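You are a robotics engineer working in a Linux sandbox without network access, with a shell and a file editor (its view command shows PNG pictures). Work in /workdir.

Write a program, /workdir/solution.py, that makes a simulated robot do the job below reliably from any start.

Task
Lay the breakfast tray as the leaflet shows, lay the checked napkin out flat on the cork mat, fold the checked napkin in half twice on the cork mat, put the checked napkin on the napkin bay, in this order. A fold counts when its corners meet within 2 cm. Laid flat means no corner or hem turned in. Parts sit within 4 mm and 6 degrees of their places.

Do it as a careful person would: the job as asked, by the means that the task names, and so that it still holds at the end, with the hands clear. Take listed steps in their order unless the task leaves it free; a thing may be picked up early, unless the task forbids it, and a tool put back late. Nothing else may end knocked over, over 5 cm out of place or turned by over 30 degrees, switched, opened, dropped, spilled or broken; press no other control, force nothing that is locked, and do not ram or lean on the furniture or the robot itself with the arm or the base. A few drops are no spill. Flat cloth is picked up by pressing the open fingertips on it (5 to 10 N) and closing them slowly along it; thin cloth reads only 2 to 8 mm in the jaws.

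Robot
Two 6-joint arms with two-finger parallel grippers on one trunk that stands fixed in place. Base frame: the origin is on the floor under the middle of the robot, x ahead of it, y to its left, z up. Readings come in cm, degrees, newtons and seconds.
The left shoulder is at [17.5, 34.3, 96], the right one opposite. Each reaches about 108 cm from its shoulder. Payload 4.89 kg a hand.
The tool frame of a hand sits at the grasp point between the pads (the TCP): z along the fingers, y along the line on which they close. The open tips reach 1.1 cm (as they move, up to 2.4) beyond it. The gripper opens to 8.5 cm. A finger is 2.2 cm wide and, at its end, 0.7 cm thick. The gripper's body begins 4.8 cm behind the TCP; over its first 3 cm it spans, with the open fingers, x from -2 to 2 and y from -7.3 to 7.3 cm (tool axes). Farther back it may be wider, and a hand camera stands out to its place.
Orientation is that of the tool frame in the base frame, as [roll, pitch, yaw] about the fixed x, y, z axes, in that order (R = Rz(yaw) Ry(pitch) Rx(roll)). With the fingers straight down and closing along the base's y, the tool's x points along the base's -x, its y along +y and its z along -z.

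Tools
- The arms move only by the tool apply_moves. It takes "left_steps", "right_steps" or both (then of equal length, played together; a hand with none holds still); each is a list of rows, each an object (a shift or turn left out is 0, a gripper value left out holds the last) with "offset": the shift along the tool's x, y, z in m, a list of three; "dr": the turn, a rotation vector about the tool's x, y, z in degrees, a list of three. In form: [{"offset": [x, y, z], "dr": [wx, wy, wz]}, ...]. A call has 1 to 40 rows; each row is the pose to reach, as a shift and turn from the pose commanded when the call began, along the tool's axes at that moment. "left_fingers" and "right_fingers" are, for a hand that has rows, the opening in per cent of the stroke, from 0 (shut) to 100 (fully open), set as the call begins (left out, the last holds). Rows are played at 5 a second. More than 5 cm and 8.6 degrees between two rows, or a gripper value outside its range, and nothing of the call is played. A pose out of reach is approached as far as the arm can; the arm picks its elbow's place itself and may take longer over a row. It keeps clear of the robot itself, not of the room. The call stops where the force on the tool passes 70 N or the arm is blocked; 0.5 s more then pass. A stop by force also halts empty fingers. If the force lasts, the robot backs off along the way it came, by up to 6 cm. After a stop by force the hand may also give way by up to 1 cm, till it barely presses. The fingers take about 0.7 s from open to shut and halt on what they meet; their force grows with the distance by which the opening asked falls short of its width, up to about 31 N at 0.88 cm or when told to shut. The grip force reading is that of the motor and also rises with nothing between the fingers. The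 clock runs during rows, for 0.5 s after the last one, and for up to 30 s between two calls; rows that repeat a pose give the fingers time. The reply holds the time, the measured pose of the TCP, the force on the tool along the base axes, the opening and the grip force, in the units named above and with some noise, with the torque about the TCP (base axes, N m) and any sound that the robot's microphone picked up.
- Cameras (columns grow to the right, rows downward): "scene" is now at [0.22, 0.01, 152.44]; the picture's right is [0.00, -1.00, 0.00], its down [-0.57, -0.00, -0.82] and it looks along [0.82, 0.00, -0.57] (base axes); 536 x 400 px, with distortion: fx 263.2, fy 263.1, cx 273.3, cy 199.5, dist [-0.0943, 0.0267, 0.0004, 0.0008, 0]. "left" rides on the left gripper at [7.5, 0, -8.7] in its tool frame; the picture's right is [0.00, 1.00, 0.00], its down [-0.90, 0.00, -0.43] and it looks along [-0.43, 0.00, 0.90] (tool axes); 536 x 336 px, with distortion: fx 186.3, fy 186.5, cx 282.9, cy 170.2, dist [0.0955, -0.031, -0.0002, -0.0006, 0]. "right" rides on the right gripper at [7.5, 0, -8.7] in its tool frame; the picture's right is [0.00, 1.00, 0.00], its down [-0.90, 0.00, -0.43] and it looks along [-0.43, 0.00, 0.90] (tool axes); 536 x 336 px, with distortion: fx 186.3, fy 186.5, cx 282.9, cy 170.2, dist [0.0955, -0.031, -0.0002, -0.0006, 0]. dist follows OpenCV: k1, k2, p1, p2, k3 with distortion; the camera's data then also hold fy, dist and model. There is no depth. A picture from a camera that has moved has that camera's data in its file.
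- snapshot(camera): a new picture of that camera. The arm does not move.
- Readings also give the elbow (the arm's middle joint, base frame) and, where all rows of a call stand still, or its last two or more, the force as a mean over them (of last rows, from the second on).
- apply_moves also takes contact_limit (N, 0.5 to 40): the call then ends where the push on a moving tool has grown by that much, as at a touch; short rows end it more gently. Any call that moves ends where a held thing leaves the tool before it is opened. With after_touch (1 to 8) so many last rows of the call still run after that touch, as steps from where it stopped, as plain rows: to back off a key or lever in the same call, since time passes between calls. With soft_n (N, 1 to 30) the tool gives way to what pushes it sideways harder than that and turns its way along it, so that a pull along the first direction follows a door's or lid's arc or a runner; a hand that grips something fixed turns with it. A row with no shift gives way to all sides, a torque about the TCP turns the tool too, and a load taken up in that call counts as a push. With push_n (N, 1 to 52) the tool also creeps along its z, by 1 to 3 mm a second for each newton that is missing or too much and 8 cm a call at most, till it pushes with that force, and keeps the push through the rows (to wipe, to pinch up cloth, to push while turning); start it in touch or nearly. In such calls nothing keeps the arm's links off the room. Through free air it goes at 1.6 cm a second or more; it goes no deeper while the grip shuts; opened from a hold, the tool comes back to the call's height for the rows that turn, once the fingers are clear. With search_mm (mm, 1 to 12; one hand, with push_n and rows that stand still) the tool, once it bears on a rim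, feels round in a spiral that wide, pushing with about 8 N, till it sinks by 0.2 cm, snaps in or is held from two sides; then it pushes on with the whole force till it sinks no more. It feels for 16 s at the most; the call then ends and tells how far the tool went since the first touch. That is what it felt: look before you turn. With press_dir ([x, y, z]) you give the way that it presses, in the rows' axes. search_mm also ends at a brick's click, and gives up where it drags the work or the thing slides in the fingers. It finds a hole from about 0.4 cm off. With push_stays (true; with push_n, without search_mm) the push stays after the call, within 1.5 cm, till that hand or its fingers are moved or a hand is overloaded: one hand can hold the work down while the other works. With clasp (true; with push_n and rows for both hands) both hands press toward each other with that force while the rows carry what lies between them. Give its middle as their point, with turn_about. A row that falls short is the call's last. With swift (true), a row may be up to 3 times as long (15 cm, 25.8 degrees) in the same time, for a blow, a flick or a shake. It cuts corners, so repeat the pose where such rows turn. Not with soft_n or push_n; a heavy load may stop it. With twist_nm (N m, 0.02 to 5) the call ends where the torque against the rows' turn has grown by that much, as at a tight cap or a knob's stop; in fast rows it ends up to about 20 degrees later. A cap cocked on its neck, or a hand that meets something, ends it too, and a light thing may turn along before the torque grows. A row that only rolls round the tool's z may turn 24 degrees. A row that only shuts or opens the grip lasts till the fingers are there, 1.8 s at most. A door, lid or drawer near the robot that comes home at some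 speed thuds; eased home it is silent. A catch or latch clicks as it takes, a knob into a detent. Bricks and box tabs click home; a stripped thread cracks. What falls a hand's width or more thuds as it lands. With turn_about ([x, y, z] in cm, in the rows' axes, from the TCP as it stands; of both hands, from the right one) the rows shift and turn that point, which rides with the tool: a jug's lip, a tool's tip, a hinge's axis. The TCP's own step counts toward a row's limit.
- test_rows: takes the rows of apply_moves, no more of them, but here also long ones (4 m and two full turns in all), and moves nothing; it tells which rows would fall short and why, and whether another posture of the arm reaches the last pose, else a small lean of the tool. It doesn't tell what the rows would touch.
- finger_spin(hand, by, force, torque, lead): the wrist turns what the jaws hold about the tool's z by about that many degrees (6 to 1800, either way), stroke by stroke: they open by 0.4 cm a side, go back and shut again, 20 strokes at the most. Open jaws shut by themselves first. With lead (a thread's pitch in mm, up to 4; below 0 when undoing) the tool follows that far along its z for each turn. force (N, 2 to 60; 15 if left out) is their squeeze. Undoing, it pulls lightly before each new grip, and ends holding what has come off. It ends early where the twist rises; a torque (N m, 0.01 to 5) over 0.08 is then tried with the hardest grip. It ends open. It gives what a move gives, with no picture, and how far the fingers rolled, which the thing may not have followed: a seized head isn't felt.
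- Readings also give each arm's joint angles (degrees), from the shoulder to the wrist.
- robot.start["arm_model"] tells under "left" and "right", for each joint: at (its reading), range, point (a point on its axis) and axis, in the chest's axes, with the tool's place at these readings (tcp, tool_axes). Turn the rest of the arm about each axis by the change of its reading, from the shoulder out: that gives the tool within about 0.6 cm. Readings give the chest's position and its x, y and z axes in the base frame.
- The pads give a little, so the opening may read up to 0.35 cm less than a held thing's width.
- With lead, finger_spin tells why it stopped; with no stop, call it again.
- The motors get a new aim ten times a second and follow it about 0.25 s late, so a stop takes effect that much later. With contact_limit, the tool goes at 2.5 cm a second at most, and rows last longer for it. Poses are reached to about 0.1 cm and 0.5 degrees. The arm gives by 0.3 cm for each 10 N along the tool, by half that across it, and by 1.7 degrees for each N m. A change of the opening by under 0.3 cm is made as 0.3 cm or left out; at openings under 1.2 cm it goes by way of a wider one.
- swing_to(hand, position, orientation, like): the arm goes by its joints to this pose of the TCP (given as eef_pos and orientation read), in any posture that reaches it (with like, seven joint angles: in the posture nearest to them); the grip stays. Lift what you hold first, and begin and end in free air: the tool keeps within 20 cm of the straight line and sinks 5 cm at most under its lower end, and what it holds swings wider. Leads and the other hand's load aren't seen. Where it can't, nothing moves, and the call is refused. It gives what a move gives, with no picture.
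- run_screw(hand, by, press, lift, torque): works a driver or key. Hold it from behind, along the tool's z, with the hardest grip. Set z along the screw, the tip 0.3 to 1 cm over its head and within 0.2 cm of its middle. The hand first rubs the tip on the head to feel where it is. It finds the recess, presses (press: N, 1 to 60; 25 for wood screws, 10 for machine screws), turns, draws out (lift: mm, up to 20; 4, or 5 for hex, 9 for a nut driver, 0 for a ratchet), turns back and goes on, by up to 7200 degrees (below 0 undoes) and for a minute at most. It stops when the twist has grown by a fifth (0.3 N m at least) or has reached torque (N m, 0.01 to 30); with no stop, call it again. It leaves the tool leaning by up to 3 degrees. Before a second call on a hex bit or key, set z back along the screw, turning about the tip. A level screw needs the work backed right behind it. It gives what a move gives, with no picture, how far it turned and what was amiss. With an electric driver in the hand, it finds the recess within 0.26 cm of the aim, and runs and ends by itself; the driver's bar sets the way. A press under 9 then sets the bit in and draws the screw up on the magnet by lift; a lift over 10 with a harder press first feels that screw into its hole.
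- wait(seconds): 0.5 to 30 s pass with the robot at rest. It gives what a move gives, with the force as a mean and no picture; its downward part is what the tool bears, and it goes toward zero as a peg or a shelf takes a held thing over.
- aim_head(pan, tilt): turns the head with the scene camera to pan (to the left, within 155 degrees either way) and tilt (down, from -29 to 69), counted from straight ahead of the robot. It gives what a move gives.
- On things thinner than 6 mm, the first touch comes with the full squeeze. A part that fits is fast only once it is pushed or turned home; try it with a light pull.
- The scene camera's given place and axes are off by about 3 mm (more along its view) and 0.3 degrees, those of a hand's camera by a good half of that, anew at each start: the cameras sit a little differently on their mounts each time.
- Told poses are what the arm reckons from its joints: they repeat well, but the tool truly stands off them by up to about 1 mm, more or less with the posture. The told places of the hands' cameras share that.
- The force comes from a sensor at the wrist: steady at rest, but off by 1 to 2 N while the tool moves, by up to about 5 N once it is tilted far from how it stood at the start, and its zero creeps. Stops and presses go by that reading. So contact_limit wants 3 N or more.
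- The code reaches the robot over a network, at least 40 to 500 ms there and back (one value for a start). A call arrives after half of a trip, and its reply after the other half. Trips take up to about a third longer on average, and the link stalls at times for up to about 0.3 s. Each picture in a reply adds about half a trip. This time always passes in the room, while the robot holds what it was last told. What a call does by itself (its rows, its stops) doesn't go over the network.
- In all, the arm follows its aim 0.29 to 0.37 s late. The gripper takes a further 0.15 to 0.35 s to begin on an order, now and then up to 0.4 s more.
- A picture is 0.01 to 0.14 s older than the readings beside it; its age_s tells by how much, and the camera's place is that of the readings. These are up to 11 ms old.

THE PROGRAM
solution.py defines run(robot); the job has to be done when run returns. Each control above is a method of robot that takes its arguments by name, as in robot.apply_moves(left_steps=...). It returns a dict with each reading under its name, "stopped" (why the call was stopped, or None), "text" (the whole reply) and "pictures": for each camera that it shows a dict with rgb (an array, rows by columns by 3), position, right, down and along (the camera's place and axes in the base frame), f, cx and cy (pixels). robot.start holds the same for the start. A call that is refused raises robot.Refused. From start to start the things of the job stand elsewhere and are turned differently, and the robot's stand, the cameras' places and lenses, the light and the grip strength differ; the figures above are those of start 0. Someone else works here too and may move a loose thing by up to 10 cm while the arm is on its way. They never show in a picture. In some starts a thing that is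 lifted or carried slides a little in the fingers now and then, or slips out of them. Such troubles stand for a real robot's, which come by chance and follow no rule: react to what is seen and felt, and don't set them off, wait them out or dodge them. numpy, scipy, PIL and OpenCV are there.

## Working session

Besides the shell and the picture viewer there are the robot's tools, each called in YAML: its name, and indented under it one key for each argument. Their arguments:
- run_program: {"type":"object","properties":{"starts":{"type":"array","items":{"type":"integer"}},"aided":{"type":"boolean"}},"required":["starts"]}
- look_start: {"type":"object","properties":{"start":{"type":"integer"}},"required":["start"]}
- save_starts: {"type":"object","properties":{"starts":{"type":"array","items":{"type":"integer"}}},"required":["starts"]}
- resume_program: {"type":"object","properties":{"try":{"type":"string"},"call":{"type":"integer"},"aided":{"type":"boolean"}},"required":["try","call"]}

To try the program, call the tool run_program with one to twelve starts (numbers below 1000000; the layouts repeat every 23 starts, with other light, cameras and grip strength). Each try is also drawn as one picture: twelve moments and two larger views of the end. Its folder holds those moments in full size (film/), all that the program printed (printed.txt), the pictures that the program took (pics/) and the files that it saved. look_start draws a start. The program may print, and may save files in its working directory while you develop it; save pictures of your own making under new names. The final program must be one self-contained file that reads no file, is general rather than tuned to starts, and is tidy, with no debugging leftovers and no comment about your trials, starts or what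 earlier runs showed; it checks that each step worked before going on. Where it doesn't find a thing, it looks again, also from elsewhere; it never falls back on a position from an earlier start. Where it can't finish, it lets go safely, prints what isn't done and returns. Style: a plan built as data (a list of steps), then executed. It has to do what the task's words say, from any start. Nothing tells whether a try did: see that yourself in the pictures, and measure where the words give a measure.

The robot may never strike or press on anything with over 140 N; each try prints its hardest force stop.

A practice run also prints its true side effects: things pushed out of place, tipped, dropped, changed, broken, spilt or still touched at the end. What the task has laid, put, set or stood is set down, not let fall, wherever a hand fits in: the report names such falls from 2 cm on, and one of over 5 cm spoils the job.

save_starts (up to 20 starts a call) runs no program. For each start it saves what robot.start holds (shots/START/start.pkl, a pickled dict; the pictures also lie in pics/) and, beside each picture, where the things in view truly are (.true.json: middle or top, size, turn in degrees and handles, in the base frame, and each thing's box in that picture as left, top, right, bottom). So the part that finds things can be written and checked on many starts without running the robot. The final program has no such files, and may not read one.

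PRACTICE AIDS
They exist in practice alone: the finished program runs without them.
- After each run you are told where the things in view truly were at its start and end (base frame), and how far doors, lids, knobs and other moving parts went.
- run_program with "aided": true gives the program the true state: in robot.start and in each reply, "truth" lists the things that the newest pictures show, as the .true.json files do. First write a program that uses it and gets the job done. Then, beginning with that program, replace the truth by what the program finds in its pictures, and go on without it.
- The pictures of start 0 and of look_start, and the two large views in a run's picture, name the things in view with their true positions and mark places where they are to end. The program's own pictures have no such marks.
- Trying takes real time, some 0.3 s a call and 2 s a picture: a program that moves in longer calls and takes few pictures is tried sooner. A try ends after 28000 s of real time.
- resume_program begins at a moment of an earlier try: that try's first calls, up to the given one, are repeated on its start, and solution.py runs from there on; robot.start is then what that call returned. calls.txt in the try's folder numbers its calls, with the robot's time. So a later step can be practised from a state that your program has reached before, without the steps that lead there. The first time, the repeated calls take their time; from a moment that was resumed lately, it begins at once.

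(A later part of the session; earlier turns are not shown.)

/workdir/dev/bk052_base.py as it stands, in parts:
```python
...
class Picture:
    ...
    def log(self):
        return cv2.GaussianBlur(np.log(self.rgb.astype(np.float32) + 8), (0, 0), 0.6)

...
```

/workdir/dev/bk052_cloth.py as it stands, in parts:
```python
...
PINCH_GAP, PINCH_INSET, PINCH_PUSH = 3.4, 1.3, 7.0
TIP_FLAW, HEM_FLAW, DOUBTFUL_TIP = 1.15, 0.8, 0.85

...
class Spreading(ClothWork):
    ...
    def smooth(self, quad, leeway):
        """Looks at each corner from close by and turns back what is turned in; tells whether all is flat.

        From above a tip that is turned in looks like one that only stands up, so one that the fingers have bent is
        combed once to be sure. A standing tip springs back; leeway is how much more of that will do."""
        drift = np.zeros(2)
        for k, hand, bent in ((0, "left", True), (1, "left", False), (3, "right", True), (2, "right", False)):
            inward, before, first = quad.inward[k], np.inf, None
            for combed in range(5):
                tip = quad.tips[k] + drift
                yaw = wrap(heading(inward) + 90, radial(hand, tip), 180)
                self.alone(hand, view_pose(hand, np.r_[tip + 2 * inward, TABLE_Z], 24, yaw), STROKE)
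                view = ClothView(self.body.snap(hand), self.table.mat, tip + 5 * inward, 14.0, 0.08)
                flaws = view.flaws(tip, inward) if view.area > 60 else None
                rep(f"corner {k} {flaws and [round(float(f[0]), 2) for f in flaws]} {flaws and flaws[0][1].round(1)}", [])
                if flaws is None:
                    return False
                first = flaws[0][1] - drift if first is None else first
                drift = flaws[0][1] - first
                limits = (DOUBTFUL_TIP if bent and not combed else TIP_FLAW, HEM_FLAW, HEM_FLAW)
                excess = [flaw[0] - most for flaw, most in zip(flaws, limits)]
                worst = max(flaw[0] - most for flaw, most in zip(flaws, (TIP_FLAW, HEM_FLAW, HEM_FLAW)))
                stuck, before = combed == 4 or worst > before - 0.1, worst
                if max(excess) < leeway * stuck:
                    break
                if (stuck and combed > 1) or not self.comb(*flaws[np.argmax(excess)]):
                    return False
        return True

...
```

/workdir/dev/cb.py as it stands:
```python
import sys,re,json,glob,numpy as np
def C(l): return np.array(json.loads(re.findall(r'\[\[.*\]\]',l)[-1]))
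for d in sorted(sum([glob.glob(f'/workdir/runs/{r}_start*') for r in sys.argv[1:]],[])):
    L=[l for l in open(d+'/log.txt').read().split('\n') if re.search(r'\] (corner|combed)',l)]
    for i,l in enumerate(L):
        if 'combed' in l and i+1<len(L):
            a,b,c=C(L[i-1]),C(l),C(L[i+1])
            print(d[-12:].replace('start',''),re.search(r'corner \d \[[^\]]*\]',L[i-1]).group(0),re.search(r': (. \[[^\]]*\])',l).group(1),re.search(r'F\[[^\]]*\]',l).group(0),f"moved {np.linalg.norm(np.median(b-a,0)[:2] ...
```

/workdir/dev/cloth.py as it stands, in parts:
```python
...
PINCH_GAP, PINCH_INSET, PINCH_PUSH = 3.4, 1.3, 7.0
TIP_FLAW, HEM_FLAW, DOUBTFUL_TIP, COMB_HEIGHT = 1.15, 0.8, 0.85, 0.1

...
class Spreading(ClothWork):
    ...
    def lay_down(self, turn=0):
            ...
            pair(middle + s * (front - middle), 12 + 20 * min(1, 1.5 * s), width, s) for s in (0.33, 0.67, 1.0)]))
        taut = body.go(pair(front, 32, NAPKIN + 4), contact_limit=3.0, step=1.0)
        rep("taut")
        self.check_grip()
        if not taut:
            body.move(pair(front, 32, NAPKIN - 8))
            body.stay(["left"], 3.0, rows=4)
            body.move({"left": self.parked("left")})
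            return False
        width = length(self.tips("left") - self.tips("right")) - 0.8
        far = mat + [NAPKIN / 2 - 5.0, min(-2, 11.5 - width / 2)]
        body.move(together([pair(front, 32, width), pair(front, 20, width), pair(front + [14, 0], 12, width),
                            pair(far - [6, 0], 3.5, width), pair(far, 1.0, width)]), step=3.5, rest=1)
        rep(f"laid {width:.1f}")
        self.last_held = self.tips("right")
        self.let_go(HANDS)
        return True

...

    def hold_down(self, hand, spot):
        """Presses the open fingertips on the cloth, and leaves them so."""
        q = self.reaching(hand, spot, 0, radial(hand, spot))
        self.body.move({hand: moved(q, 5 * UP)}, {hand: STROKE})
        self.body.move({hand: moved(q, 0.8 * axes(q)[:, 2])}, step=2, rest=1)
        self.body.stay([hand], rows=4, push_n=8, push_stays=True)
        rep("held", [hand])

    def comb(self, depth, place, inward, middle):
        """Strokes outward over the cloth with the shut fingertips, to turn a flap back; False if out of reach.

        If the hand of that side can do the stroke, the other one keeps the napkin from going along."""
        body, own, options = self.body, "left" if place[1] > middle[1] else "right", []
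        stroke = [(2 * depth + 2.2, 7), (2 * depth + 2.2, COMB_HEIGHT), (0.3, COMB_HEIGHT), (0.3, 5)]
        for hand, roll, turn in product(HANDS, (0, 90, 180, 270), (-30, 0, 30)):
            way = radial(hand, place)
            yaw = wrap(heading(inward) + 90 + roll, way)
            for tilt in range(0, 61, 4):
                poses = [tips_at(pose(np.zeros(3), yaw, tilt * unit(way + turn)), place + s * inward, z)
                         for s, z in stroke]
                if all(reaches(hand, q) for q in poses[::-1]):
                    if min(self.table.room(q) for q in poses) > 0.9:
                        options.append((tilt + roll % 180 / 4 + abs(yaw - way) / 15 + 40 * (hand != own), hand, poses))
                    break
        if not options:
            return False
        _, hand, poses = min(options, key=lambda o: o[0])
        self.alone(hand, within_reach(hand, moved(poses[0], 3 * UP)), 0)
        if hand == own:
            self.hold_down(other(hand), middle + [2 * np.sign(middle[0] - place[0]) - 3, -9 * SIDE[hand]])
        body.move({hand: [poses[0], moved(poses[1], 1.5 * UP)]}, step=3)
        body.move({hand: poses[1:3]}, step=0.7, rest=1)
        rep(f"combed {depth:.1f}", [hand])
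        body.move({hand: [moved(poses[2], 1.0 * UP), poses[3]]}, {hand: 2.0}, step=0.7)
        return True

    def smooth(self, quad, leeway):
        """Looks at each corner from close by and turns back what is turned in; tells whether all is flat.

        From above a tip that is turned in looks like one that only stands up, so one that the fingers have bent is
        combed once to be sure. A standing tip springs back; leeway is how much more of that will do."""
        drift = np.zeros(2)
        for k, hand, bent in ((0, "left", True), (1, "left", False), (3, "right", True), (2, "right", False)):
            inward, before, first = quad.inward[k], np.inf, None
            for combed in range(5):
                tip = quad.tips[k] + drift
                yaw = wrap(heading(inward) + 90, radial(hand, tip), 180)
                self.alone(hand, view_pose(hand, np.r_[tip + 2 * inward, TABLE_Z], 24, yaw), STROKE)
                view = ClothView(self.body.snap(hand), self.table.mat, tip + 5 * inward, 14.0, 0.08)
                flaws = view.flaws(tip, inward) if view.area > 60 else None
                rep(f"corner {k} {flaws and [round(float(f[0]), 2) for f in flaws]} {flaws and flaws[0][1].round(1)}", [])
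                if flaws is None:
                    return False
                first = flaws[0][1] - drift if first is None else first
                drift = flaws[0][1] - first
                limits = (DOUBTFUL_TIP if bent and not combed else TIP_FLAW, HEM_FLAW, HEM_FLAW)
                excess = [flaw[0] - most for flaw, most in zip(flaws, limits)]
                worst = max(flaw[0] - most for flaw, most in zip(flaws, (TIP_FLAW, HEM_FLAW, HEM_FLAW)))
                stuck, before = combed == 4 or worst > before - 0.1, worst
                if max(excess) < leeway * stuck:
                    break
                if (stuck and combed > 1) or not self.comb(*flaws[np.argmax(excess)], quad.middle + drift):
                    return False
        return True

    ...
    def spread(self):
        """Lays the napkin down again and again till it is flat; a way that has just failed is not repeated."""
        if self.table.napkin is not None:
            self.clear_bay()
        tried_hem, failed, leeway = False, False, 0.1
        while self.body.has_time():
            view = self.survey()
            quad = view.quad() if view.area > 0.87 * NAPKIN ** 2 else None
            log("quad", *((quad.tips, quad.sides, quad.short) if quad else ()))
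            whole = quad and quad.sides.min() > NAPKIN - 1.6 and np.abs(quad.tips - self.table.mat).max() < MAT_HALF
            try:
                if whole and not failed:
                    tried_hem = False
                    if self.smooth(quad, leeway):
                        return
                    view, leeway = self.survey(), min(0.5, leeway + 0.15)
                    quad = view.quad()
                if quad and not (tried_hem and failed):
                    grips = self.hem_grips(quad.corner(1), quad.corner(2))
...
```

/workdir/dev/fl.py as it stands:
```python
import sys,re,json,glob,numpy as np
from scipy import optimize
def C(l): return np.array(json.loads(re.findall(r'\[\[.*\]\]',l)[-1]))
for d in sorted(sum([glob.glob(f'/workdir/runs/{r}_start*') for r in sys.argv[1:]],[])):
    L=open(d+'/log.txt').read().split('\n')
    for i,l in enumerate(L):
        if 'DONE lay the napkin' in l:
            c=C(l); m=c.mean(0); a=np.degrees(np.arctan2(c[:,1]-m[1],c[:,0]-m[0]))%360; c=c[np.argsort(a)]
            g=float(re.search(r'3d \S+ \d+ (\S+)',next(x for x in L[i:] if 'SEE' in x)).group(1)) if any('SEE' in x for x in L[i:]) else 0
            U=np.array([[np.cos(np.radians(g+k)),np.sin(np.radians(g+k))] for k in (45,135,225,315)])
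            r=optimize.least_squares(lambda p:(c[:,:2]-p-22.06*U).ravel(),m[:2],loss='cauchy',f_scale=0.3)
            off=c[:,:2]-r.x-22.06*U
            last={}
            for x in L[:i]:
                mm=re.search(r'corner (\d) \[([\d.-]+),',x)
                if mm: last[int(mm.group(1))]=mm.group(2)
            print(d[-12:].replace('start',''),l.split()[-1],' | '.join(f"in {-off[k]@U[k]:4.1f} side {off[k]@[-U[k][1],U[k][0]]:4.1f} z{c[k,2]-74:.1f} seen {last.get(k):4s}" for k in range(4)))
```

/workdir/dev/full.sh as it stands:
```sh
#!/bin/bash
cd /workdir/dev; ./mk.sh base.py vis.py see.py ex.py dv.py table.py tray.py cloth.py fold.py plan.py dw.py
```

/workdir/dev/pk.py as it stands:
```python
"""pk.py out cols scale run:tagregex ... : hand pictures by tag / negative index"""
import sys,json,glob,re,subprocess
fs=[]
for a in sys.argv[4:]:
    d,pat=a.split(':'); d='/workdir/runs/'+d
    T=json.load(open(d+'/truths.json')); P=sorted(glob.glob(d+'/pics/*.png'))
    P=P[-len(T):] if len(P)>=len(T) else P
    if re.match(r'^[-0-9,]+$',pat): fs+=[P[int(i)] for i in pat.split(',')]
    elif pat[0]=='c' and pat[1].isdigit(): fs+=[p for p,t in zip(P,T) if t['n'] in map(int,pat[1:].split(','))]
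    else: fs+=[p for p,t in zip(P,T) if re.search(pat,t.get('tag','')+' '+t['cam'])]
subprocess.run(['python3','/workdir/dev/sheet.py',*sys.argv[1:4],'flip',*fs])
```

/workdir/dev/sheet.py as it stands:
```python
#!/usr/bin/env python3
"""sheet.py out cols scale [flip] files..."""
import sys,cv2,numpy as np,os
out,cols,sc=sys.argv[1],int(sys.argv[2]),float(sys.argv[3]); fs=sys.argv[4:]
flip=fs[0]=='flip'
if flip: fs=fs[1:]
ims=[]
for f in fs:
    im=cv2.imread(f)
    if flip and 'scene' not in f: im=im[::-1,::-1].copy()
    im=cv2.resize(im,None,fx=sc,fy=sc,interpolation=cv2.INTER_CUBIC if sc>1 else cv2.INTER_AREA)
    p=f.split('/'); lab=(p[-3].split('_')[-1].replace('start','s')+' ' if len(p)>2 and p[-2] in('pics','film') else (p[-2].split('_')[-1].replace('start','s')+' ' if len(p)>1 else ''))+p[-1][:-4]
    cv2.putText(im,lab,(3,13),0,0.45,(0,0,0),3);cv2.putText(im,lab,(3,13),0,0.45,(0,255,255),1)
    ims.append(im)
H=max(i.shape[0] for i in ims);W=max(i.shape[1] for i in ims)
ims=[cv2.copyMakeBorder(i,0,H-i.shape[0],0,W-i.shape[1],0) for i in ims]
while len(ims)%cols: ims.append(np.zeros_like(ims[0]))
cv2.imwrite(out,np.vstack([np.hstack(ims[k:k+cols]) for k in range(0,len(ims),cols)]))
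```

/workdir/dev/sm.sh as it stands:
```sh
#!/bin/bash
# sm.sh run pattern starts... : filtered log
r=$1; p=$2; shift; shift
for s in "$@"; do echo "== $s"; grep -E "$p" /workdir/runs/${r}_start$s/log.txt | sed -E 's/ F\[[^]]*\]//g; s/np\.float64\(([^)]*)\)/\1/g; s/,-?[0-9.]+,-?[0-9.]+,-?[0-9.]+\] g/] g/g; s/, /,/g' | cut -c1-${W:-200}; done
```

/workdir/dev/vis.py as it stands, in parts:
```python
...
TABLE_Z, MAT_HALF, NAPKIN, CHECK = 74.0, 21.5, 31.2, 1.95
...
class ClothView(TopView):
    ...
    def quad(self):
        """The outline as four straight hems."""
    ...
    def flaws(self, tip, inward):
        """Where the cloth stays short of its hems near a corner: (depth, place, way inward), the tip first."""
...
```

```bash
cd /workdir/dev; python3 cb.py 053 | sed -E 's/ [lr] \[[^]]*\]//' | cut -c5-120; python3 fl.py 053; grep -c "DONE lay" ../runs/053_*/log.txt; grep -h "SHORT\|TROUBLE\|stop:" ../runs/053_*/log.txt | grep -v "touch" | cut -c1-200 | head -20
```

```text
300 corner 0 [1.39, 0.37, 0.34] F[0.1,-0.7,0.9] moved 0.0 0.0 corner 0 [1.02, 0.35, 0.33]
300 corner 3 [1.3, 0.5, 0.26] F[-0.4,1.2,-0.1] moved 0.0 0.0 corner 3 [0.81, 0.34, 0.26]
300 corner 2 [1.48, 0.34, 0.23] F[-0.1,0.4,-0.3] moved 0.0 0.0 corner 2 [0.82, 0.36, 0.19]
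301 corner 0 [1.13, 0.37, 0.39] F[-0.3,-1.0,-0.8] moved 0.4 0.0 corner 0 [0.6, 0.3, 0.4]
301 corner 3 [0.92, 0.18, 0.24] F[-0.3,-0.3,1.9] moved 1.8 0.2 corner 3 [0.33, 0.48, 0.33]
301 corner 0 [1.31, 0.76, 0.34] F[-0.6,-1.0,-0.9] moved 0.6 0.0 corner 0 [0.69, 0.6, 0.44]
301 corner 3 [1.84, 0.14, 0.41] F[-1.8,1.7,1.7] moved 2.5 0.7 corner 3 [1.69, 0.24, 0.89]
301 corner 3 [1.69, 0.24, 0.89] F[-1.3,1.7,1.8] moved 0.8 3.9 corner 3 [0.35, 0.34, 0.67]
301 corner 0 [1.29, 0.24, 0.33] F[-0.6,-1.5,-1.1] moved 0.3 0.0 corner 0 [0.71, 0.16, 0.31]
301 corner 3 [1.0, 0.27, 0.22] F[-1.7,1.8,3.1] moved 2.2 0.4 corner 3 [0.38, 0.44, 0.47]
301 corner 0 [1.52, 0.7, 0.36] F[-0.7,-1.1,-1.2] moved 0.1 0.0 corner 0 [0.32, 0.47, 0.24]
302 corner 0 [1.81, 0.57, 0.28] F[0.2,0.3,0.0] moved 0.1 0.0 corner 0 [1.16, 0.55, 0.16]
302 corner 0 [1.16, 0.55, 0.16] F[-0.7,-0.2,0.8] moved 0.0 0.0 corner 0 [1.07, 0.57, 0.21]
302 corner 3 [1.13, 0.45, 0.56] F[0.2,-0.1,-0.1] moved 0.1 0.0 corner 3 [0.8, 0.41, 0.57]
302 corner 0 [1.05, 0.35, 0.25] F[-0.4,-0.2,0.6] moved 0.0 0.0 corner 0 [0.76, 0.38, 0.24]
302 corner 3 [1.32, 0.35, 0.53] F[0.2,-0.5,0.0] moved 0.0 0.0 corner 3 [0.86, 0.37, 0.51]
302 corner 0 [1.75, 0.43, 0.15] F[0.1,-0.1,0.6] moved 0.0 0.0 corner 0 [1.27, 0.43, 0.17]
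302 corner 0 [1.27, 0.43, 0.17] F[-1.0,0.0,0.8] moved 0.0 0.0 corner 0 [0.77, 0.39, 0.18]
302 corner 3 [1.24, 0.49, 0.45] F[0.0,-0.1,-0.1] moved 0.0 0.0 corner 3 [0.69, 0.51, 0.42]
303 corner 0 [1.02, 0.3, 0.34] F[-0.8,-0.1,-1.7] moved 0.0 0.0 corner 0 [0.42, 0.33, 0.26]
303 corner 3 [1.27, 0.32, 0.33] F[-0.3,0.6,2.4] moved 0.4 0.0 corner 3 [0.69, 0.28, 0.26]
303 corner 0 [1.22, 0.58, 0.24] F[-1.1,-0.4,-1.3] moved 1.0 0.2 corner 0 [-0.08, 0.9, 1.2]
303 corner 0 [-0.08, 0.9, 1.2] F[-0.2,-0.3,-0.5] moved 0.0 0.1 corner 0 [0.38, 0.55, 0.12]
303 corner 3 [1.46, 0.34, 0.29] F[-1.0,1.1,2.9] moved 1.1 0.1 corner 3 [1.02, 0.49, 0.35]
304 corner 0 [1.65, 0.44, 0.37] F[1.1,-1.3,0.1] moved 0.0 0.0 corner 0 [1.23, 0.4, 0.36]
304 corner 0 [1.23, 0.4, 0.36] F[1.5,-1.2,-0.3] moved 0.1 0.0 corner 0 [0.86, 0.38, 0.39]
304 corner 3 [1.92, 0.38, 0.49] F[-0.6,0.2,-0.5] moved 0.0 0.0 corner 3 [1.2, 0.3, 0.5]
304 corner 3 [1.2, 0.3, 0.5] F[-0.6,-0.2,-0.3] moved 0.0 0.0 corner 3 [1.23, 0.3, 0.49]
304 corner 0 [2.08, 0.39, 0.3] F[0.1,-1.7,0.0] moved 1.1 0.1 corner 0 [0.11, 0.55, 1.58]
304 corner 0 [0.11, 0.55, 1.58] F[0.6,-0.7,-0.2] moved 0.0 0.0 corner 0 [0.54, 0.51, 0.38]
304 corner 0 [1.86, 0.81, 0.55] F[1.0,-1.1,-0.3] moved 0.0 0.0 corner 0 [1.03, 0.71, 0.46]
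305 corner 0 [2.08, 0.43, 0.35] F[0.3,-2.5,-0.4] moved 1.0 3.1 corner 0 [0.99, 0.67, 0.34]
305 corner 0 [0.87, 0.32, 0.2] F[1.0,-2.5,1.0] moved 0.0 0.0 corner 0 [0.48, 0.29, 0.22]
305 corner 3 [2.18, 0.46, 0.26] F[-1.2,0.6,1.4] moved 1.1 0.1 corner 3 [1.01, 1.67, 0.47]
305 corner 3 [1.01, 1.67, 0.47] F[-0.3,-0.3,1.4] moved 0.1 0.0 corner 3 [0.68, 0.45, 0.38]
305 corner 0 [2.17, 0.36, 0.28] F[-0.1,-3.1,0.1] moved 0.9 3.9 corner 0 [1.18, 0.63, 0.32]
306 corner 0 [1.2, 0.35, 0.45] F[-0.5,-2.0,-4.2] moved 0.0 0.0 corner 0 [1.07, 0.38, 0.45]
306 corner 3 [1.26, 0.29, 0.7] F[-0.9,0.0,0.5] moved 0.0 0.0 corner 3 [0.92, 0.28, 0.54]
306 corner 0 [1.1, 0.88, 0.36] F[-0.5,-2.5,-4.6] moved 0.0 0.0 corner 0 [1.04, 0.77, 0.38]
306 corner 3 [1.73, 0.26, 0.61] F[0.0,-0.1,0.2] moved 0.1 0.0 corner 3 [1.13, 0.28, 0.66]
306 corner 0 [2.88, 0.28, 0.6] F[-0.8,-2.0,-3.8] moved 0.1 0.0 corner 0 [1.42, 0.28, 0.35]
306 corner 0 [1.42, 0.28, 0.35] F[-0.6,-2.0,-4.0] moved 0.1 0.0 corner 0 [1.38, 0.27, 0.34]
306 corner 0 [0.92, 0.68, 0.3] F[-0.5,-2.0,-4.3] moved 0.0 0.0 corner 0 [0.91, 0.63, 0.29]
306 corner 3 [1.6, 0.29, 0.59] F[-0.4,0.0,-0.2] moved 0.0 0.0 corner 3 [1.03, 0.26, 0.68]
307 corner 0 [1.25, 0.3, 0.32] F[-0.3,0.3,-0.1] moved 0.1 0.0 corner 0 [0.44, 0.28, 0.3]
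307 corner 3 [1.33, 0.36, 0.26] F[0.2,-0.4,-0.4] moved 0.5 0.0 corner 3 [0.69, 0.34, 0.27]
307 corner 0 [1.4, 0.68, 0.37] F[-0.3,0.3,-0.3] moved 0.0 0.0 corner 0 [0.54, 0.51, 0.25]
307 corner 3 [1.57, 0.27, 0.53] F[0.9,-0.9,-0.3] moved 0.4 0.0 corner 3 [0.77, 0.25, 0.43]
307 corner 0 [1.2, 0.26, 0.29] F[-0.5,0.4,-0.1] moved 0.1 0.0 corner 0 [0.58, 0.32, 0.33]
307 corner 3 [1.35, 0.38, 0.24] F[0.4,-0.4,0.3] moved 0.4 0.0 corner 3 [0.36, 0.25, 0.31]
308 corner 0 [1.03, 0.55, 0.25] F[-0.7,-1.2,-1.1] moved 0.0 0.0 corner 0 [0.92, 0.55, 0.23]
308 corner 3 [1.53, 0.33, 0.44] F[-0.4,0.5,-0.2] moved 0.0 0.0 corner 3 [1.21, 0.34, 0.44]
308 corner 3 [1.21, 0.34, 0.44] F[-0.3,0.5,0.4] moved 0.0 0.0 corner 3 [1.2, 0.32, 0.45]
308 corner 0 [1.2, 0.28, 0.41] F[-0.1,0.0,-0.9] moved 0.0 0.0 corner 0 [1.01, 0.29, 0.39]
308 corner 3 [1.42, 0.4, 0.21] F[-0.8,0.7,-0.1] moved 0.1 0.0 corner 3 [0.8, 0.33, 0.25]
308 corner 3 [1.46, 0.24, 0.55] F[-0.9,0.7,0.0] moved 0.1 0.0 corner 3 [1.08, 0.26, 0.54]
308 corner 0 [1.21, 0.34, 0.34] F[-0.4,-0.5,-0.3] moved 0.0 0.0 corner 0 [1.04, 0.34, 0.35]
308 corner 3 [1.18, 0.17, 0.36] F[-0.5,0.5,-0.2] moved 0.1 0.0 corner 3 [1.04, 0.19, 0.36]
309 corner 0 [1.84, 0.47, 0.4] F[-0.5,-0.3,0.0] moved 0.2 0.0 corner 0 [0.52, 0.48, 0.27]
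309 corner 1 [1.35, 0.38, 0.37] F[0.0,-0.7,0.5] moved 1.2 0.0 corner 1 [0.94, 0.29, 0.54]
309 corner 3 [1.89, 0.23, 0.64] F[-1.1,0.2,0.4] moved 0.4 0.0 corner 3 [1.14, 0.18, 0.49]
309 corner 0 [0.93, 0.23, 0.33] F[0.1,-1.0,0.3] moved 0.0 0.0 corner 0 [0.68, 0.24, 0.37]
309 corner 0 [1.5, 0.48, 0.35] F[-0.7,-1.3,0.1] moved 0.4 0.0 corner 0 [0.61, 0.51, 0.32]
309 corner 3 [1.83, 0.22, 0.64] F[-1.6,0.2,3.0] moved 1.6 0.2 corner 3 [1.43, 0.35, 0.58]
309 corner 3 [1.43, 0.35, 0.58] F[-0.5,-0.2,0.4] moved 0.0 0.0 corner 3 [1.41, 0.37, 0.68]
314 corner 0 [1.79, 0.55, 0.19] F[-1.9,0.7,1.3] moved 0.0 0.0 corner 0 [0.69, 0.56, 0.17]
314 corner 2 [1.24, 0.43, 0.43] F[0.1,0.8,0.0] moved 0.0 0.0 corner 2 [0.85, 0.48, 0.42]
314 corner 0 [1.21, 0.36, 0.17] F[-1.3,0.5,1.2] moved 0.1 0.0 corner 0 [0.78, 0.39, 0.18]
314 corner 3 [1.92, 0.33, 0.38] F[0.1,0.7,0.4] moved 0.0 0.0 corner 3 [1.14, 0.38, 0.36]
314 corner 0 [1.8, 0.59, 0.23] F[-1.4,0.6,1.2] moved 0.0 0.0 corner 0 [1.08, 0.6, 0.24]
317 corner 0 [1.22, 0.5, 0.35] F[-0.6,-0.3,-1.0] moved 0.0 0.0 corner 0 [1.05, 0.52, 0.35]
317 corner 3 [2.1, 0.25, 0.48] F[-1.0,0.9,1.8] moved 0.8 0.1 corner 3 [0.63, 0.39, 0.44]
317 corner 0 [1.55, 0.28, 0.36] F[-0.5,0.0,-1.3] moved 0.1 0.0 corner 0 [0.74, 0.26, 0.39]
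317 corner 3 [1.31, 0.37, 0.33] F[-0.1,0.8,0.1] moved 0.2 0.0 corner 3 [0.14, 0.19, 0.28]
317 corner 3 [2.13, 0.28, 0.38] F[-1.7,1.3,0.9] moved 1.1 0.4 corner 3 [0.57, 0.83, 0.52]
317 corner 3 [0.57, 0.83, 0.52] F[-0.7,2.0,2.8] moved 1.0 0.5 corner 3 [0.79, 0.39, 0.46]
317 corner 0 [1.2, 0.43, 0.39] F[-0.7,-0.5,-0.8] moved 0.1 0.0 corner 0 [0.75, 0.45, 0.42]
317 corner 3 [1.2, 0.2, 0.34] F[-0.6,-0.2,1.0] moved 0.0 0.0 corner 3 [0.27, 0.14, 0.35]
053_300 0.98 in  0.7 side -0.4 z1.5 seen 1.02 | in  0.3 side -0.1 z0.1 seen 0.28 | in  0.4 side  0.3 z0.9 seen 0.82 | in  0.4 side  0.1 z0.9 seen 0.81
053_301 0.93 in  1.6 side -0.2 z1.1 seen 0.6  | in -0.6 side  0.8 z0.1 seen 0.15 | in  1.1 side  1.1 z0.1 seen 1.01 | in  0.1 side  0.3 z0.1 seen 0.33
053_301 0.93 in  1.2 side -1.0 z1.0 seen 0.69 | in  0.1 side  0.1 z0.1 seen 0.27 | in  1.6 side  1.5 z0.6 seen 0.38 | in -0.5 side  0.7 z1.2 seen 0.35
053_301 0.92 in  1.7 side  1.2 z1.1 seen 0.71 | in -1.5 side  1.3 z0.1 seen 0.1  | in  1.0 side  1.0 z0.1 seen 0.35 | in  1.2 side  1.2 z0.3 seen 0.38
053_302 0.97 in  0.9 side -0.9 z1.2 seen 1.07 | in  0.5 side -0.4 z0.1 seen 0.13 | in  0.2 side -0.1 z0.1 seen 0.92 | in  0.2 side -0.2 z0.8 seen 0.8 
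053_302 0.98 in  0.6 side -1.4 z0.9 seen 0.76 | in  0.7 side -0.8 z0.1 seen 0.54 | in  0.1 side -0.2 z0.1 seen 0.68 | in -0.0 side -0.7 z1.3 seen 0.86
053_302 0.99 in  0.4 side  0.3 z1.5 seen 0.77 | in  0.0 side  0.0 z0.1 seen 0.52 | in  0.1 side  0.2 z0.1 seen 0.6  | in  0.5 side  0.5 z1.0 seen 0.69
053_303 0.98 in -0.7 side -1.4 z0.1 seen 0.42 | in -0.0 side -1.8 z0.3 seen 0.06 | in  1.0 side -1.1 z0.8 seen 0.88 | in  0.7 side -0.7 z1.3 seen 0.69
053_303 0.96 in -0.1 side -0.6 z0.6 seen 0.38 | in  1.1 side -1.2 z0.4 seen 0.12 | in  0.1 side -0.2 z0.1 seen 0.5  | in  0.1 side -0.2 z0.1 seen 0.8 
053_303 0.95 in  1.0 side -1.0 z0.1 seen 0.57 | in -1.0 side -0.9 z0.5 seen 0.36 | in  1.1 side -0.8 z0.3 seen 0.63 | in  0.9 side -1.0 z1.4 seen 1.02
053_304 0.96 in  1.4 side -1.5 z1.4 seen 0.86 | in  1.0 side -1.1 z0.1 seen 0.35 | in -0.7 side -0.9 z0.1 seen 0.1  | in  1.4 side -1.9 z1.6 seen 1.23
053_304 0.94 in  0.3 side -1.1 z1.0 seen 0.54 | in  1.9 side -1.5 z0.1 seen 0.61 | in  0.1 side -0.1 z0.1 seen 0.61 | in  0.8 side  0.2 z0.7 seen 0.68
053_305 0.93 in  0.5 side  0.7 z0.3 seen 0.99 | in  1.1 side  0.9 z0.1 seen 0.04 | in -0.5 side  0.6 z0.1 seen 0.84 | in  2.1 side  1.0 z1.1 seen 0.76
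053_305 0.95 in -0.4 side -2.0 z0.4 seen 0.48 | in -0.1 side -2.6 z0.8 seen 0.72 | in  2.0 side -2.1 z0.1 seen 0.67 | in  2.0 side -2.0 z1.7 seen 0.68
053_306 0.98 in  0.9 side  0.1 z1.0 seen 1.07 | in  0.0 side -0.0 z0.1 seen 0.27 | in  0.2 side  0.2 z0.1 seen 1.06 | in  0.8 side  0.7 z0.6 seen 0.92
053_306 0.98 in  1.1 side -1.0 z0.5 seen 1.04 | in -0.2 side -1.2 z0.1 seen 0.7  | in -0.0 side -2.4 z0.1 seen 0.75 | in  1.5 side -1.6 z1.5 seen 1.13
053_306 0.98 in  1.3 side -1.3 z0.6 seen 0.91 | in  0.6 side -0.7 z0.1 seen 1.12 | in -0.6 side -1.9 z0.1 seen 0.67 | in  1.1 side -1.8 z1.5 seen 1.03
053_307 1.0 in  0.4 side -0.6 z0.8 seen 0.44 | in  0.0 side -0.1 z0.1 seen 0.32 | in  0.1 side -0.1 z0.1 seen 0.79 | in  0.3 side -0.4 z1.0 seen 0.69
053_307 1.0 in -1.1 side -2.1 z1.0 seen 0.54 | in  0.0 side -2.9 z0.1 seen 0.28 | in  1.3 side -1.2 z0.1 seen 0.48 | in  0.2 side -0.1 z1.4 seen 0.77
053_307 1.0 in -0.2 side  0.2 z1.0 seen 0.58 | in -0.1 side  0.3 z0.1 seen 0.39 | in  0.5 side  0.9 z0.1 seen 0.47 | in -0.2 side  1.3 z0.9 seen 0.36
053_308 0.99 in -0.0 side -2.3 z0.1 seen 0.92 | in  0.4 side -2.4 z0.1 seen 0.46 | in  0.8 side -0.8 z0.1 seen 0.11 | in  0.3 side -0.5 z1.4 seen 1.2 
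053_308 0.97 in  0.9 side -0.8 z1.3 seen 1.01 | in  0.8 side -0.5 z0.6 seen 0.72 | in  0.1 side -0.0 z0.1 seen 0.53 | in  0.4 side -0.1 z1.0 seen 0.8 
053_308 0.99 in  0.2 side -2.2 z0.1 seen 0.68 | in  1.0 side -1.0 z0.1 seen 0.48 | in  0.2 side -0.2 z0.1 seen 0.56 | in -0.1 side -0.8 z1.4 seen 1.08
053_308 0.98 in  1.0 side -0.6 z1.4 seen 1.04 | in  0.5 side -0.2 z0.5 seen 0.57 | in  0.2 side -0.0 z0.1 seen 0.63 | in  0.6 side  0.4 z1.0 seen 1.04
053_309 0.97 in  0.5 side -0.2 z0.8 seen 0.52 | in  0.7 side  0.4 z1.0 seen 0.94 | in  0.6 side  0.4 z0.8 seen 0.75 | in  0.2 side  0.0 z1.6 seen 1.14
053_309 0.99 in  0.3 side -0.2 z0.1 seen 0.68 | in -0.1 side -0.1 z0.1 seen 0.28 | in -0.2 side  0.1 z0.1 seen 0.48 | in  0.1 side  0.3 z0.1 seen 0.65
053_314 0.97 in  0.5 side -0.4 z1.4 seen 0.69 | in  0.3 side  0.1 z0.1 seen 0.25 | in  0.3 side -0.2 z0.8 seen 0.85 | in  0.5 side -0.3 z0.3 seen 0.84
053_314 0.99 in  0.9 side -1.0 z1.0 seen 0.78 | in  0.2 side -0.0 z0.1 seen 0.56 | in -0.1 side -0.1 z0.1 seen 0.71 | in  0.6 side -0.3 z0.8 seen 1.14
053_317 0.96 in  0.7 side -0.9 z0.1 seen 1.05 | in -1.0 side -1.7 z0.1 seen 0.49 | in  1.0 side -1.3 z0.1 seen 0.03 | in  0.7 side -0.7 z1.0 seen 0.63
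053_317 0.98 in  0.5 side  0.6 z1.3 seen 0.74 | in  0.7 side  0.8 z0.1 seen 0.75 | in -0.4 side  1.6 z0.1 seen 0.26 | in -0.3 side  1.3 z0.5 seen 0.14
053_317 0.92 in  1.8 side -0.5 z0.6 seen 0.83 | in -0.8 side -0.9 z0.1 seen 0.34 | in  1.5 side -0.2 z0.1 seen 0.11 | in  0.9 side -1.0 z1.5 seen 0.79
053_317 0.98 in  0.8 side  0.9 z1.3 seen 0.75 | in  0.4 side  1.0 z0.1 seen 0.73 | in -0.7 side  0.8 z0.1 seen 0.39 | in  0.5 side  0.9 z1.0 seen 0.27
../runs/053_start300/log.txt:1
../runs/053_start301/log.txt:3
../runs/053_start302/log.txt:3
../runs/053_start303/log.txt:3
../runs/053_start304/log.txt:2
../runs/053_start305/log.txt:2
../runs/053_start306/log.txt:3
../runs/053_start307/log.txt:3
../runs/053_start308/log.txt:4
../runs/053_start309/log.txt:2
../runs/053_start314/log.txt:2
../runs/053_start317/log.txt:4
[52.6 c27]    stop: stopped in row 4 (left hand): the force on the tool changed by as much as was asked; the commanded pose now li
[94.5 c45]    stop: stopped in row 3 (left hand): the force on the tool changed by as much as was asked; the commanded pose now li
[215.8 c104]    stop: stopped in row 4 (left hand): the force on the tool changed by as much as was asked; the commanded pose now li
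[215.8 c104] TROUBLE relay the napkin is not in the fingers
[273.0 c132]    stop: stopped in row 5 (right hand): the force on the tool changed by as much as was asked; the commanded pose now l
[374.2 c178]    stop: stopped in row 3 (right hand): the force on the tool changed by as much as was asked; the commanded pose now l
[429.9 c203]    stop: stopped in row 5 (left hand): the force on the tool changed by as much as was asked; the commanded pose now li
[470.8 c221]    stop: stopped in row 3 (left hand): the force on the tool changed by as much as was asked; the commanded pose now li
[51.5 c27]    stop: stopped in row 4 (left hand): the force on the tool changed by as much as was asked; the commanded pose now li
[92.6 c45]    stop: stopped in row 4 (right hand): the force on the tool changed by as much as was asked; the commanded pose now l
[196.4 c94]    stop: stopped in row 3 (left hand): the force on the tool changed by as much as was asked; the commanded pose now li
[321.3 c153]    stop: stopped in row 3 (right hand): the force on the tool changed by as much as was asked; the commanded pose now l
[425.3 c201]    stop: stopped in row 3 (left hand): the force on the tool changed by as much as was asked; the commanded pose now li
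[75.4 c32]    stop: stopped in row 4 (left hand): the force on the tool changed by as much as was asked; the commanded pose now li
[124.5 c50]    stop: stopped in row 3 (left hand): the force on the tool changed by as much as was asked; the commanded pose now li
[255.7 c109]    stop: stopped in row 4 (right hand): the force on the tool changed by as much as was asked; the commanded pose now l
[369.4 c158]    stop: stopped in row 3 (right hand): the force on the tool changed by as much as was asked; the commanded pose now l
[61.4 c27]    stop: stopped in row 3 (right hand): the force on the tool changed by as much as was asked; the commanded pose now l
[109.7 c45]    stop: stopped in row 3 (left hand): the force on the tool changed by as much as was asked; the commanded pose now li
[227.6 c94]    stop: stopped in row 3 (right hand): the force on the tool changed by as much as was asked; the commanded pose now l
```

```bash
cd /workdir/dev; for s in 301 304 305 303 307 317; do grep -A3 "DONE lay" ../runs/053_start$s/log.txt | grep survey | sed -E "s/\[[0-9.]+ c([0-9]+)\].* ([0-9.]+)$/053_start$s:c\1/" | head -2; done > /tmp/l; cat /tmp/l | tr '\n' ' '; python3 pk.py /tmp/a.png 4 0.8 $(cat /tmp/l); W=130 ./sm.sh 053 'survey|corner|held|combed' 304 | sed -n 12,34p
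```

```text
053_start301:c83 053_start301:c142 053_start304:c118 053_start304:c166 053_start305:c94 053_start305:c153 053_start303:c83 053_start303:c132 053_start307:c95 053_start307:c144 053_start317:c68 053_start317:c116 [216.4 c92] corner 1 [0.35,0.5,0.32] [69.3  7. ]:  [[67.2,-24.1,74.1],[69.8,7.0,74.1],[99.6,4.9,75.4],[96.3,-23.8,74.9]] 0.96
[220.2 c94] corner 3 [1.92,0.38,0.49] [ 98.3 -26.1]:  [[67.2,-24.1,74.1],[69.8,7.0,74.1],[99.6,4.9,75.4],[96.3,-23.8,74.9]] 0.96
[229.8 c98] held: l [78.3,-0.5,75.2] g8.56/1.6 [[67.2,-24.1,74.1],[69.8,7.0,74.1],[99.6,4.9,75.4],[96.3,-23.8,74.9]] 0.96
[235.3 c100] combed 1.9: r [98.4,-25.7,76.8] g0.0/19.3 [[67.2,-24.1,74.1],[69.8,7.0,74.1],[99.6,4.9,75.4],[98.4,-25.7,74.3]] 0.96
[242.7 c104] corner 3 [1.2,0.3,0.5] [ 98.4 -26.2]:  [[67.2,-24.1,74.1],[69.8,7.0,74.1],[99.6,4.9,75.4],[97.2,-24.6,75.5]] 0.96
[251.6 c108] held: l [78.4,-0.4,75.2] g8.56/1.0 [[67.2,-24.1,74.1],[69.8,7.0,74.1],[99.6,4.9,75.4],[97.2,-24.6,75.5]] 0.96
[256.5 c110] combed 1.2: r [98.5,-25.8,76.8] g0.0/13.1 [[67.2,-24.1,74.1],[69.8,7.0,74.1],[99.6,4.9,75.4],[98.4,-25.7,74.3]] 0.96
[263.9 c114] corner 3 [1.23,0.3,0.49] [ 98.4 -26.2]:  [[67.2,-24.1,74.1],[69.8,7.0,74.1],[99.6,4.9,75.4],[97.2,-24.6,75.6]] 0.96
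[268.5 c116] corner 2 [0.1,0.24,0.22] [ 67.  -23.9]:  [[67.2,-24.1,74.1],[69.8,7.0,74.1],[99.6,4.9,75.4],[97.2,-24.6,75.6]] 0.96
[271.7 c118] survey 952:  [[67.2,-24.1,74.1],[69.8,7.0,74.1],[99.6,4.9,75.4],[97.2,-24.6,75.6]] 0.96
[316.5 c135] survey 966:  [[98.0,-23.6,75.4],[97.1,4.4,75.0],[68.1,7.3,74.1],[67.5,-23.9,74.1]] 0.98
[324.1 c138] corner 0 [2.08,0.39,0.3] [99.5  6.7]:  [[98.0,-23.6,75.4],[97.1,4.4,75.0],[68.1,7.3,74.1],[67.5,-23.9,74.1]] 0.98
[332.9 c142] held: r [78.0,-17.8,75.2] g8.56/0.5 [[98.0,-23.6,75.4],[97.1,4.4,75.0],[68.1,7.3,74.1],[67.5,-23.8,74.1]] 0.98
[338.4 c144] combed 2.1: l [99.4,6.6,77.0] g0.0/19.4 [[98.6,-23.0,74.8],[100.7,7.7,75.0],[69.5,7.6,74.1],[67.6,-23.5,74.1]] 0.98
[345.7 c148] corner 0 [0.11,0.55,1.58] [98.4  6.8]:  [[98.5,-22.8,74.7],[98.0,6.9,75.0],[70.3,7.6,74.1],[67.7,-23.3,74.1]] 0.93
[355.4 c152] held: r [76.9,-17.7,75.2] g8.56/1.3 [[98.5,-22.8,74.7],[98.0,6.9,75.0],[70.3,7.6,74.1],[67.7,-23.3,74.1]] 0.92
[360.8 c154] combed 1.6: l [90.2,6.1,76.8] g0.0/18.0 [[98.5,-22.8,74.7],[99.5,6.8,74.9],[70.1,7.6,74.1],[67.7,-23.3,74.1]] 0.94
[368.1 c158] corner 0 [0.54,0.51,0.38] [100.1   7.2]:  [[98.5,-22.8,74.7],[99.5,6.8,75.0],[70.1,7.5,74.1],[67.7,-23.3,74.1]] 0.94
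[372.7 c160] corner 1 [0.61,0.33,0.27] [69.6  7.8]:  [[98.5,-22.8,74.7],[99.5,6.8,75.0],[70.1,7.5,74.1],[67.7,-23.3,74.1]] 0.94
[376.7 c162] corner 3 [0.68,0.17,0.48] [ 98.6 -23.7]:  [[98.5,-22.8,74.7],[99.5,6.8,75.0],[70.1,7.5,74.1],[67.7,-23.3,74.1]] 0.94
[381.2 c164] corner 2 [0.61,0.41,0.29] [ 67.1 -23.6]:  [[98.5,-22.8,74.7],[99.5,6.8,75.0],[70.1,7.5,74.1],[67.7,-23.3,74.1]] 0.94
[384.6 c166] survey 934:  [[98.5,-22.8,74.7],[99.5,6.8,75.0],[70.1,7.5,74.1],[67.7,-23.3,74.1]] 0.94
[430.7 c183] survey 937:  [[66.7,-21.5,74.1],[70.0,9.5,74.1],[98.7,4.5,75.6],[96.1,-22.7,74.9]] 0.95
```

View /tmp/a.png

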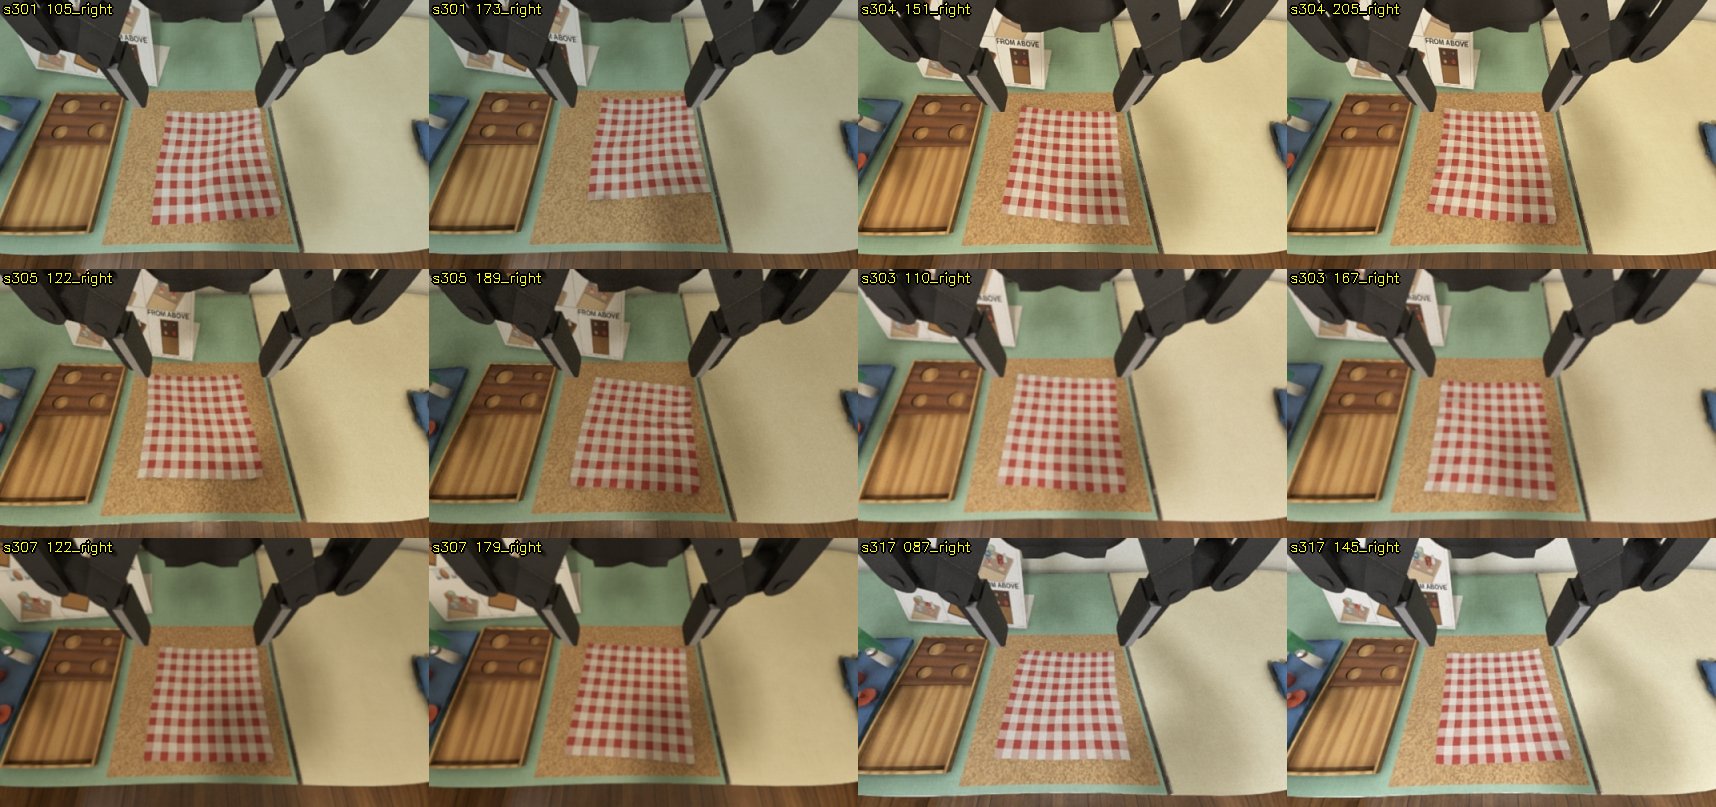

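```bash
cd /workdir/dev; grep -h "DONE lay the napkin" ../runs/0{49,50,51,52}_*/log.txt | awk '{print $NF}' | sort | uniq -c
python3 - <<'E'
s=open('cloth.py').read(); o=open('bk052_cloth.py').read()
a=s.index('    def hold_down('); b=s.index('    def smooth(')
s=s[:a]+o[o.index('    def comb('):o.index('    def smooth(')]+s[b:]
s=s.replace('not self.comb(*flaws[np.argmax(excess)], quad.middle + drift):','not self.comb(*flaws[np.argmax(excess)]):')
s=s.replace('TIP_FLAW, HEM_FLAW, DOUBTFUL_TIP, COMB_HEIGHT = 1.15, 0.8, 0.85, 0.1','TIP_FLAW, HEM_FLAW, DOUBTFUL_TIP = 1.15, 0.8, 0.85')
a='''                    return False
        return True

    def clear_bay'''
assert s.count(a)==1
s=s.replace(a,'''                    return False
        return self.is_on_mat(quad.tips + drift)

    def is_on_mat(self, points):
        return np.abs(points - self.table.mat).max() < MAT_HALF

    def clear_bay''')
a='and np.abs(quad.tips - self.table.mat).max() < MAT_HALF\n'
assert s.count(a)==1
s=s.replace(a,'and self.is_on_mat(quad.tips)\n')
open('cloth.py','w').write(s)
E
diff bk052_cloth.py cloth.py; python3 - <<'E'
import glob,re
for f in sorted(glob.glob('/workdir/runs/05[0-3]_*/log.txt')):
    L=open(f).read().split('\n')
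    for i,l in enumerate(L):
        m=re.search(r'survey (\d+):.* ([\d.]+)$',l)
        if m and int(m.group(1))>900 and any('corner 0' in x for x in L[i+1:i+3]): print(m.group(1),m.group(2),end=' | ')
E
```

```text
      1 0.96
      4 0.97
     27 0.98
     15 0.99
      4 1.0
120c120
<     last_held = np.zeros(2)     # where the right hand let go; taking that corner again would change little
---
>     last_held = np.zeros(2)     # the right hand's last corner; taking it again would change little
219a220
>                 self.last_held = corner.tip
335c336,339
<         return True
---
>         return self.is_on_mat(quad.tips + drift)
> 
>     def is_on_mat(self, points):
>         return np.abs(points - self.table.mat).max() < MAT_HALF
346a351,355
>     def lay_by_hem(self, grips):
>         self.take(grips)
>         if not self.lay_down():
>             raise Trouble("the hands did not hold one hem")
> 
347a357
>         """Lays the napkin down again and again till it is flat; a way that has just failed is not repeated."""
350c360
<         by_hem, leeway = False, 0.1
---
>         tried_hem, failed, leeway = False, False, 0.1
354a365
>             whole = quad and quad.sides.min() > NAPKIN - 1.6 and self.is_on_mat(quad.tips)
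356c367,368
<                 if quad and quad.sides.min() > NAPKIN - 1.6 and np.abs(quad.tips - self.table.mat).max() < MAT_HALF:
---
>                 if whole and not failed:
>                     tried_hem = False
359,361c371,373
<                     quad, leeway = self.survey().quad(), min(0.5, leeway + 0.15)
<                 grips = None
<                 if quad:
---
>                     view, leeway = self.survey(), min(0.5, leeway + 0.15)
>                     quad = view.quad()
>                 if quad and not (tried_hem and failed):
363,365c375,377
<                 elif not by_hem:
<                     grips = self.free_hem(view)
<                 by_hem = False
---
>                 else:
>                     grips = None if tried_hem else self.free_hem(view)
>                 tried_hem, failed = bool(grips), False
367,370c379
<                     self.take(grips)
<                     if not self.lay_down():
<                         raise Trouble("the hands did not hold one hem")
<                     by_hem = True
---
>                     self.lay_by_hem(grips)
375a385
>                 failed = True
951 0.98 | 955 0.98 | 966 0.97 | 948 0.94 | 967 0.98 | 934 0.96 | 957 0.98 | 987 0.97 | 977 0.97 | 978 0.96 | 976 0.97 | 954 0.98 | 968 0.98 | 960 0.99 | 957 0.98 | 970 0.99 | 960 0.98 | 959 0.97 | 956 0.99 | 948 0.97 | 968 0.98 | 959 0.98 | 946 0.96 | 971 0.98 | 967 0.97 | 985 0.99 | 962 0.97 | 977 0.98 | 952 0.97 | 967 0.97 | 973 0.98 | 979 0.98 | 977 0.98 | 970 0.97 | 959 0.97 | 963 0.99 | 960 0.98 | 964 0.97 | 951 0.96 | 957 0.96 | 942 0.95 | 970 0.99 | 972 0.98 | 972 0.97 | 958 0.98 | 955 0.97 | 941 0.98 | 972 0.97 | 958 0.97 | 978 0.97 | 988 1.0 | 969 0.98 | 986 0.97 | 966 0.97 | 979 0.97 | 963 0.96 | 954 0.97 | 961 0.98 | 962 0.99 | 957 0.95 |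 983 0.98 | 982 0.98 | 977 0.98 | 949 0.96 | 966 0.98 | 937 0.95 | 975 0.98 | 967 0.96 | 976 0.98 | 945 0.98 | 942 0.98 | 955 0.99 | 951 0.98 | 959 0.98 | 948 0.98 | 968 0.99 | 971 0.99 | 966 0.97 | 972 0.99 | 972 0.98 | 967 0.99 | 956 0.98 | 964 0.99 | 960 0.98 | 963 0.98 | 958 0.97 | 969 0.98 | 961 0.97 | 979 0.98 | 968 0.96 | 975 0.98 | 970 0.97 | 979 0.99 | 
```

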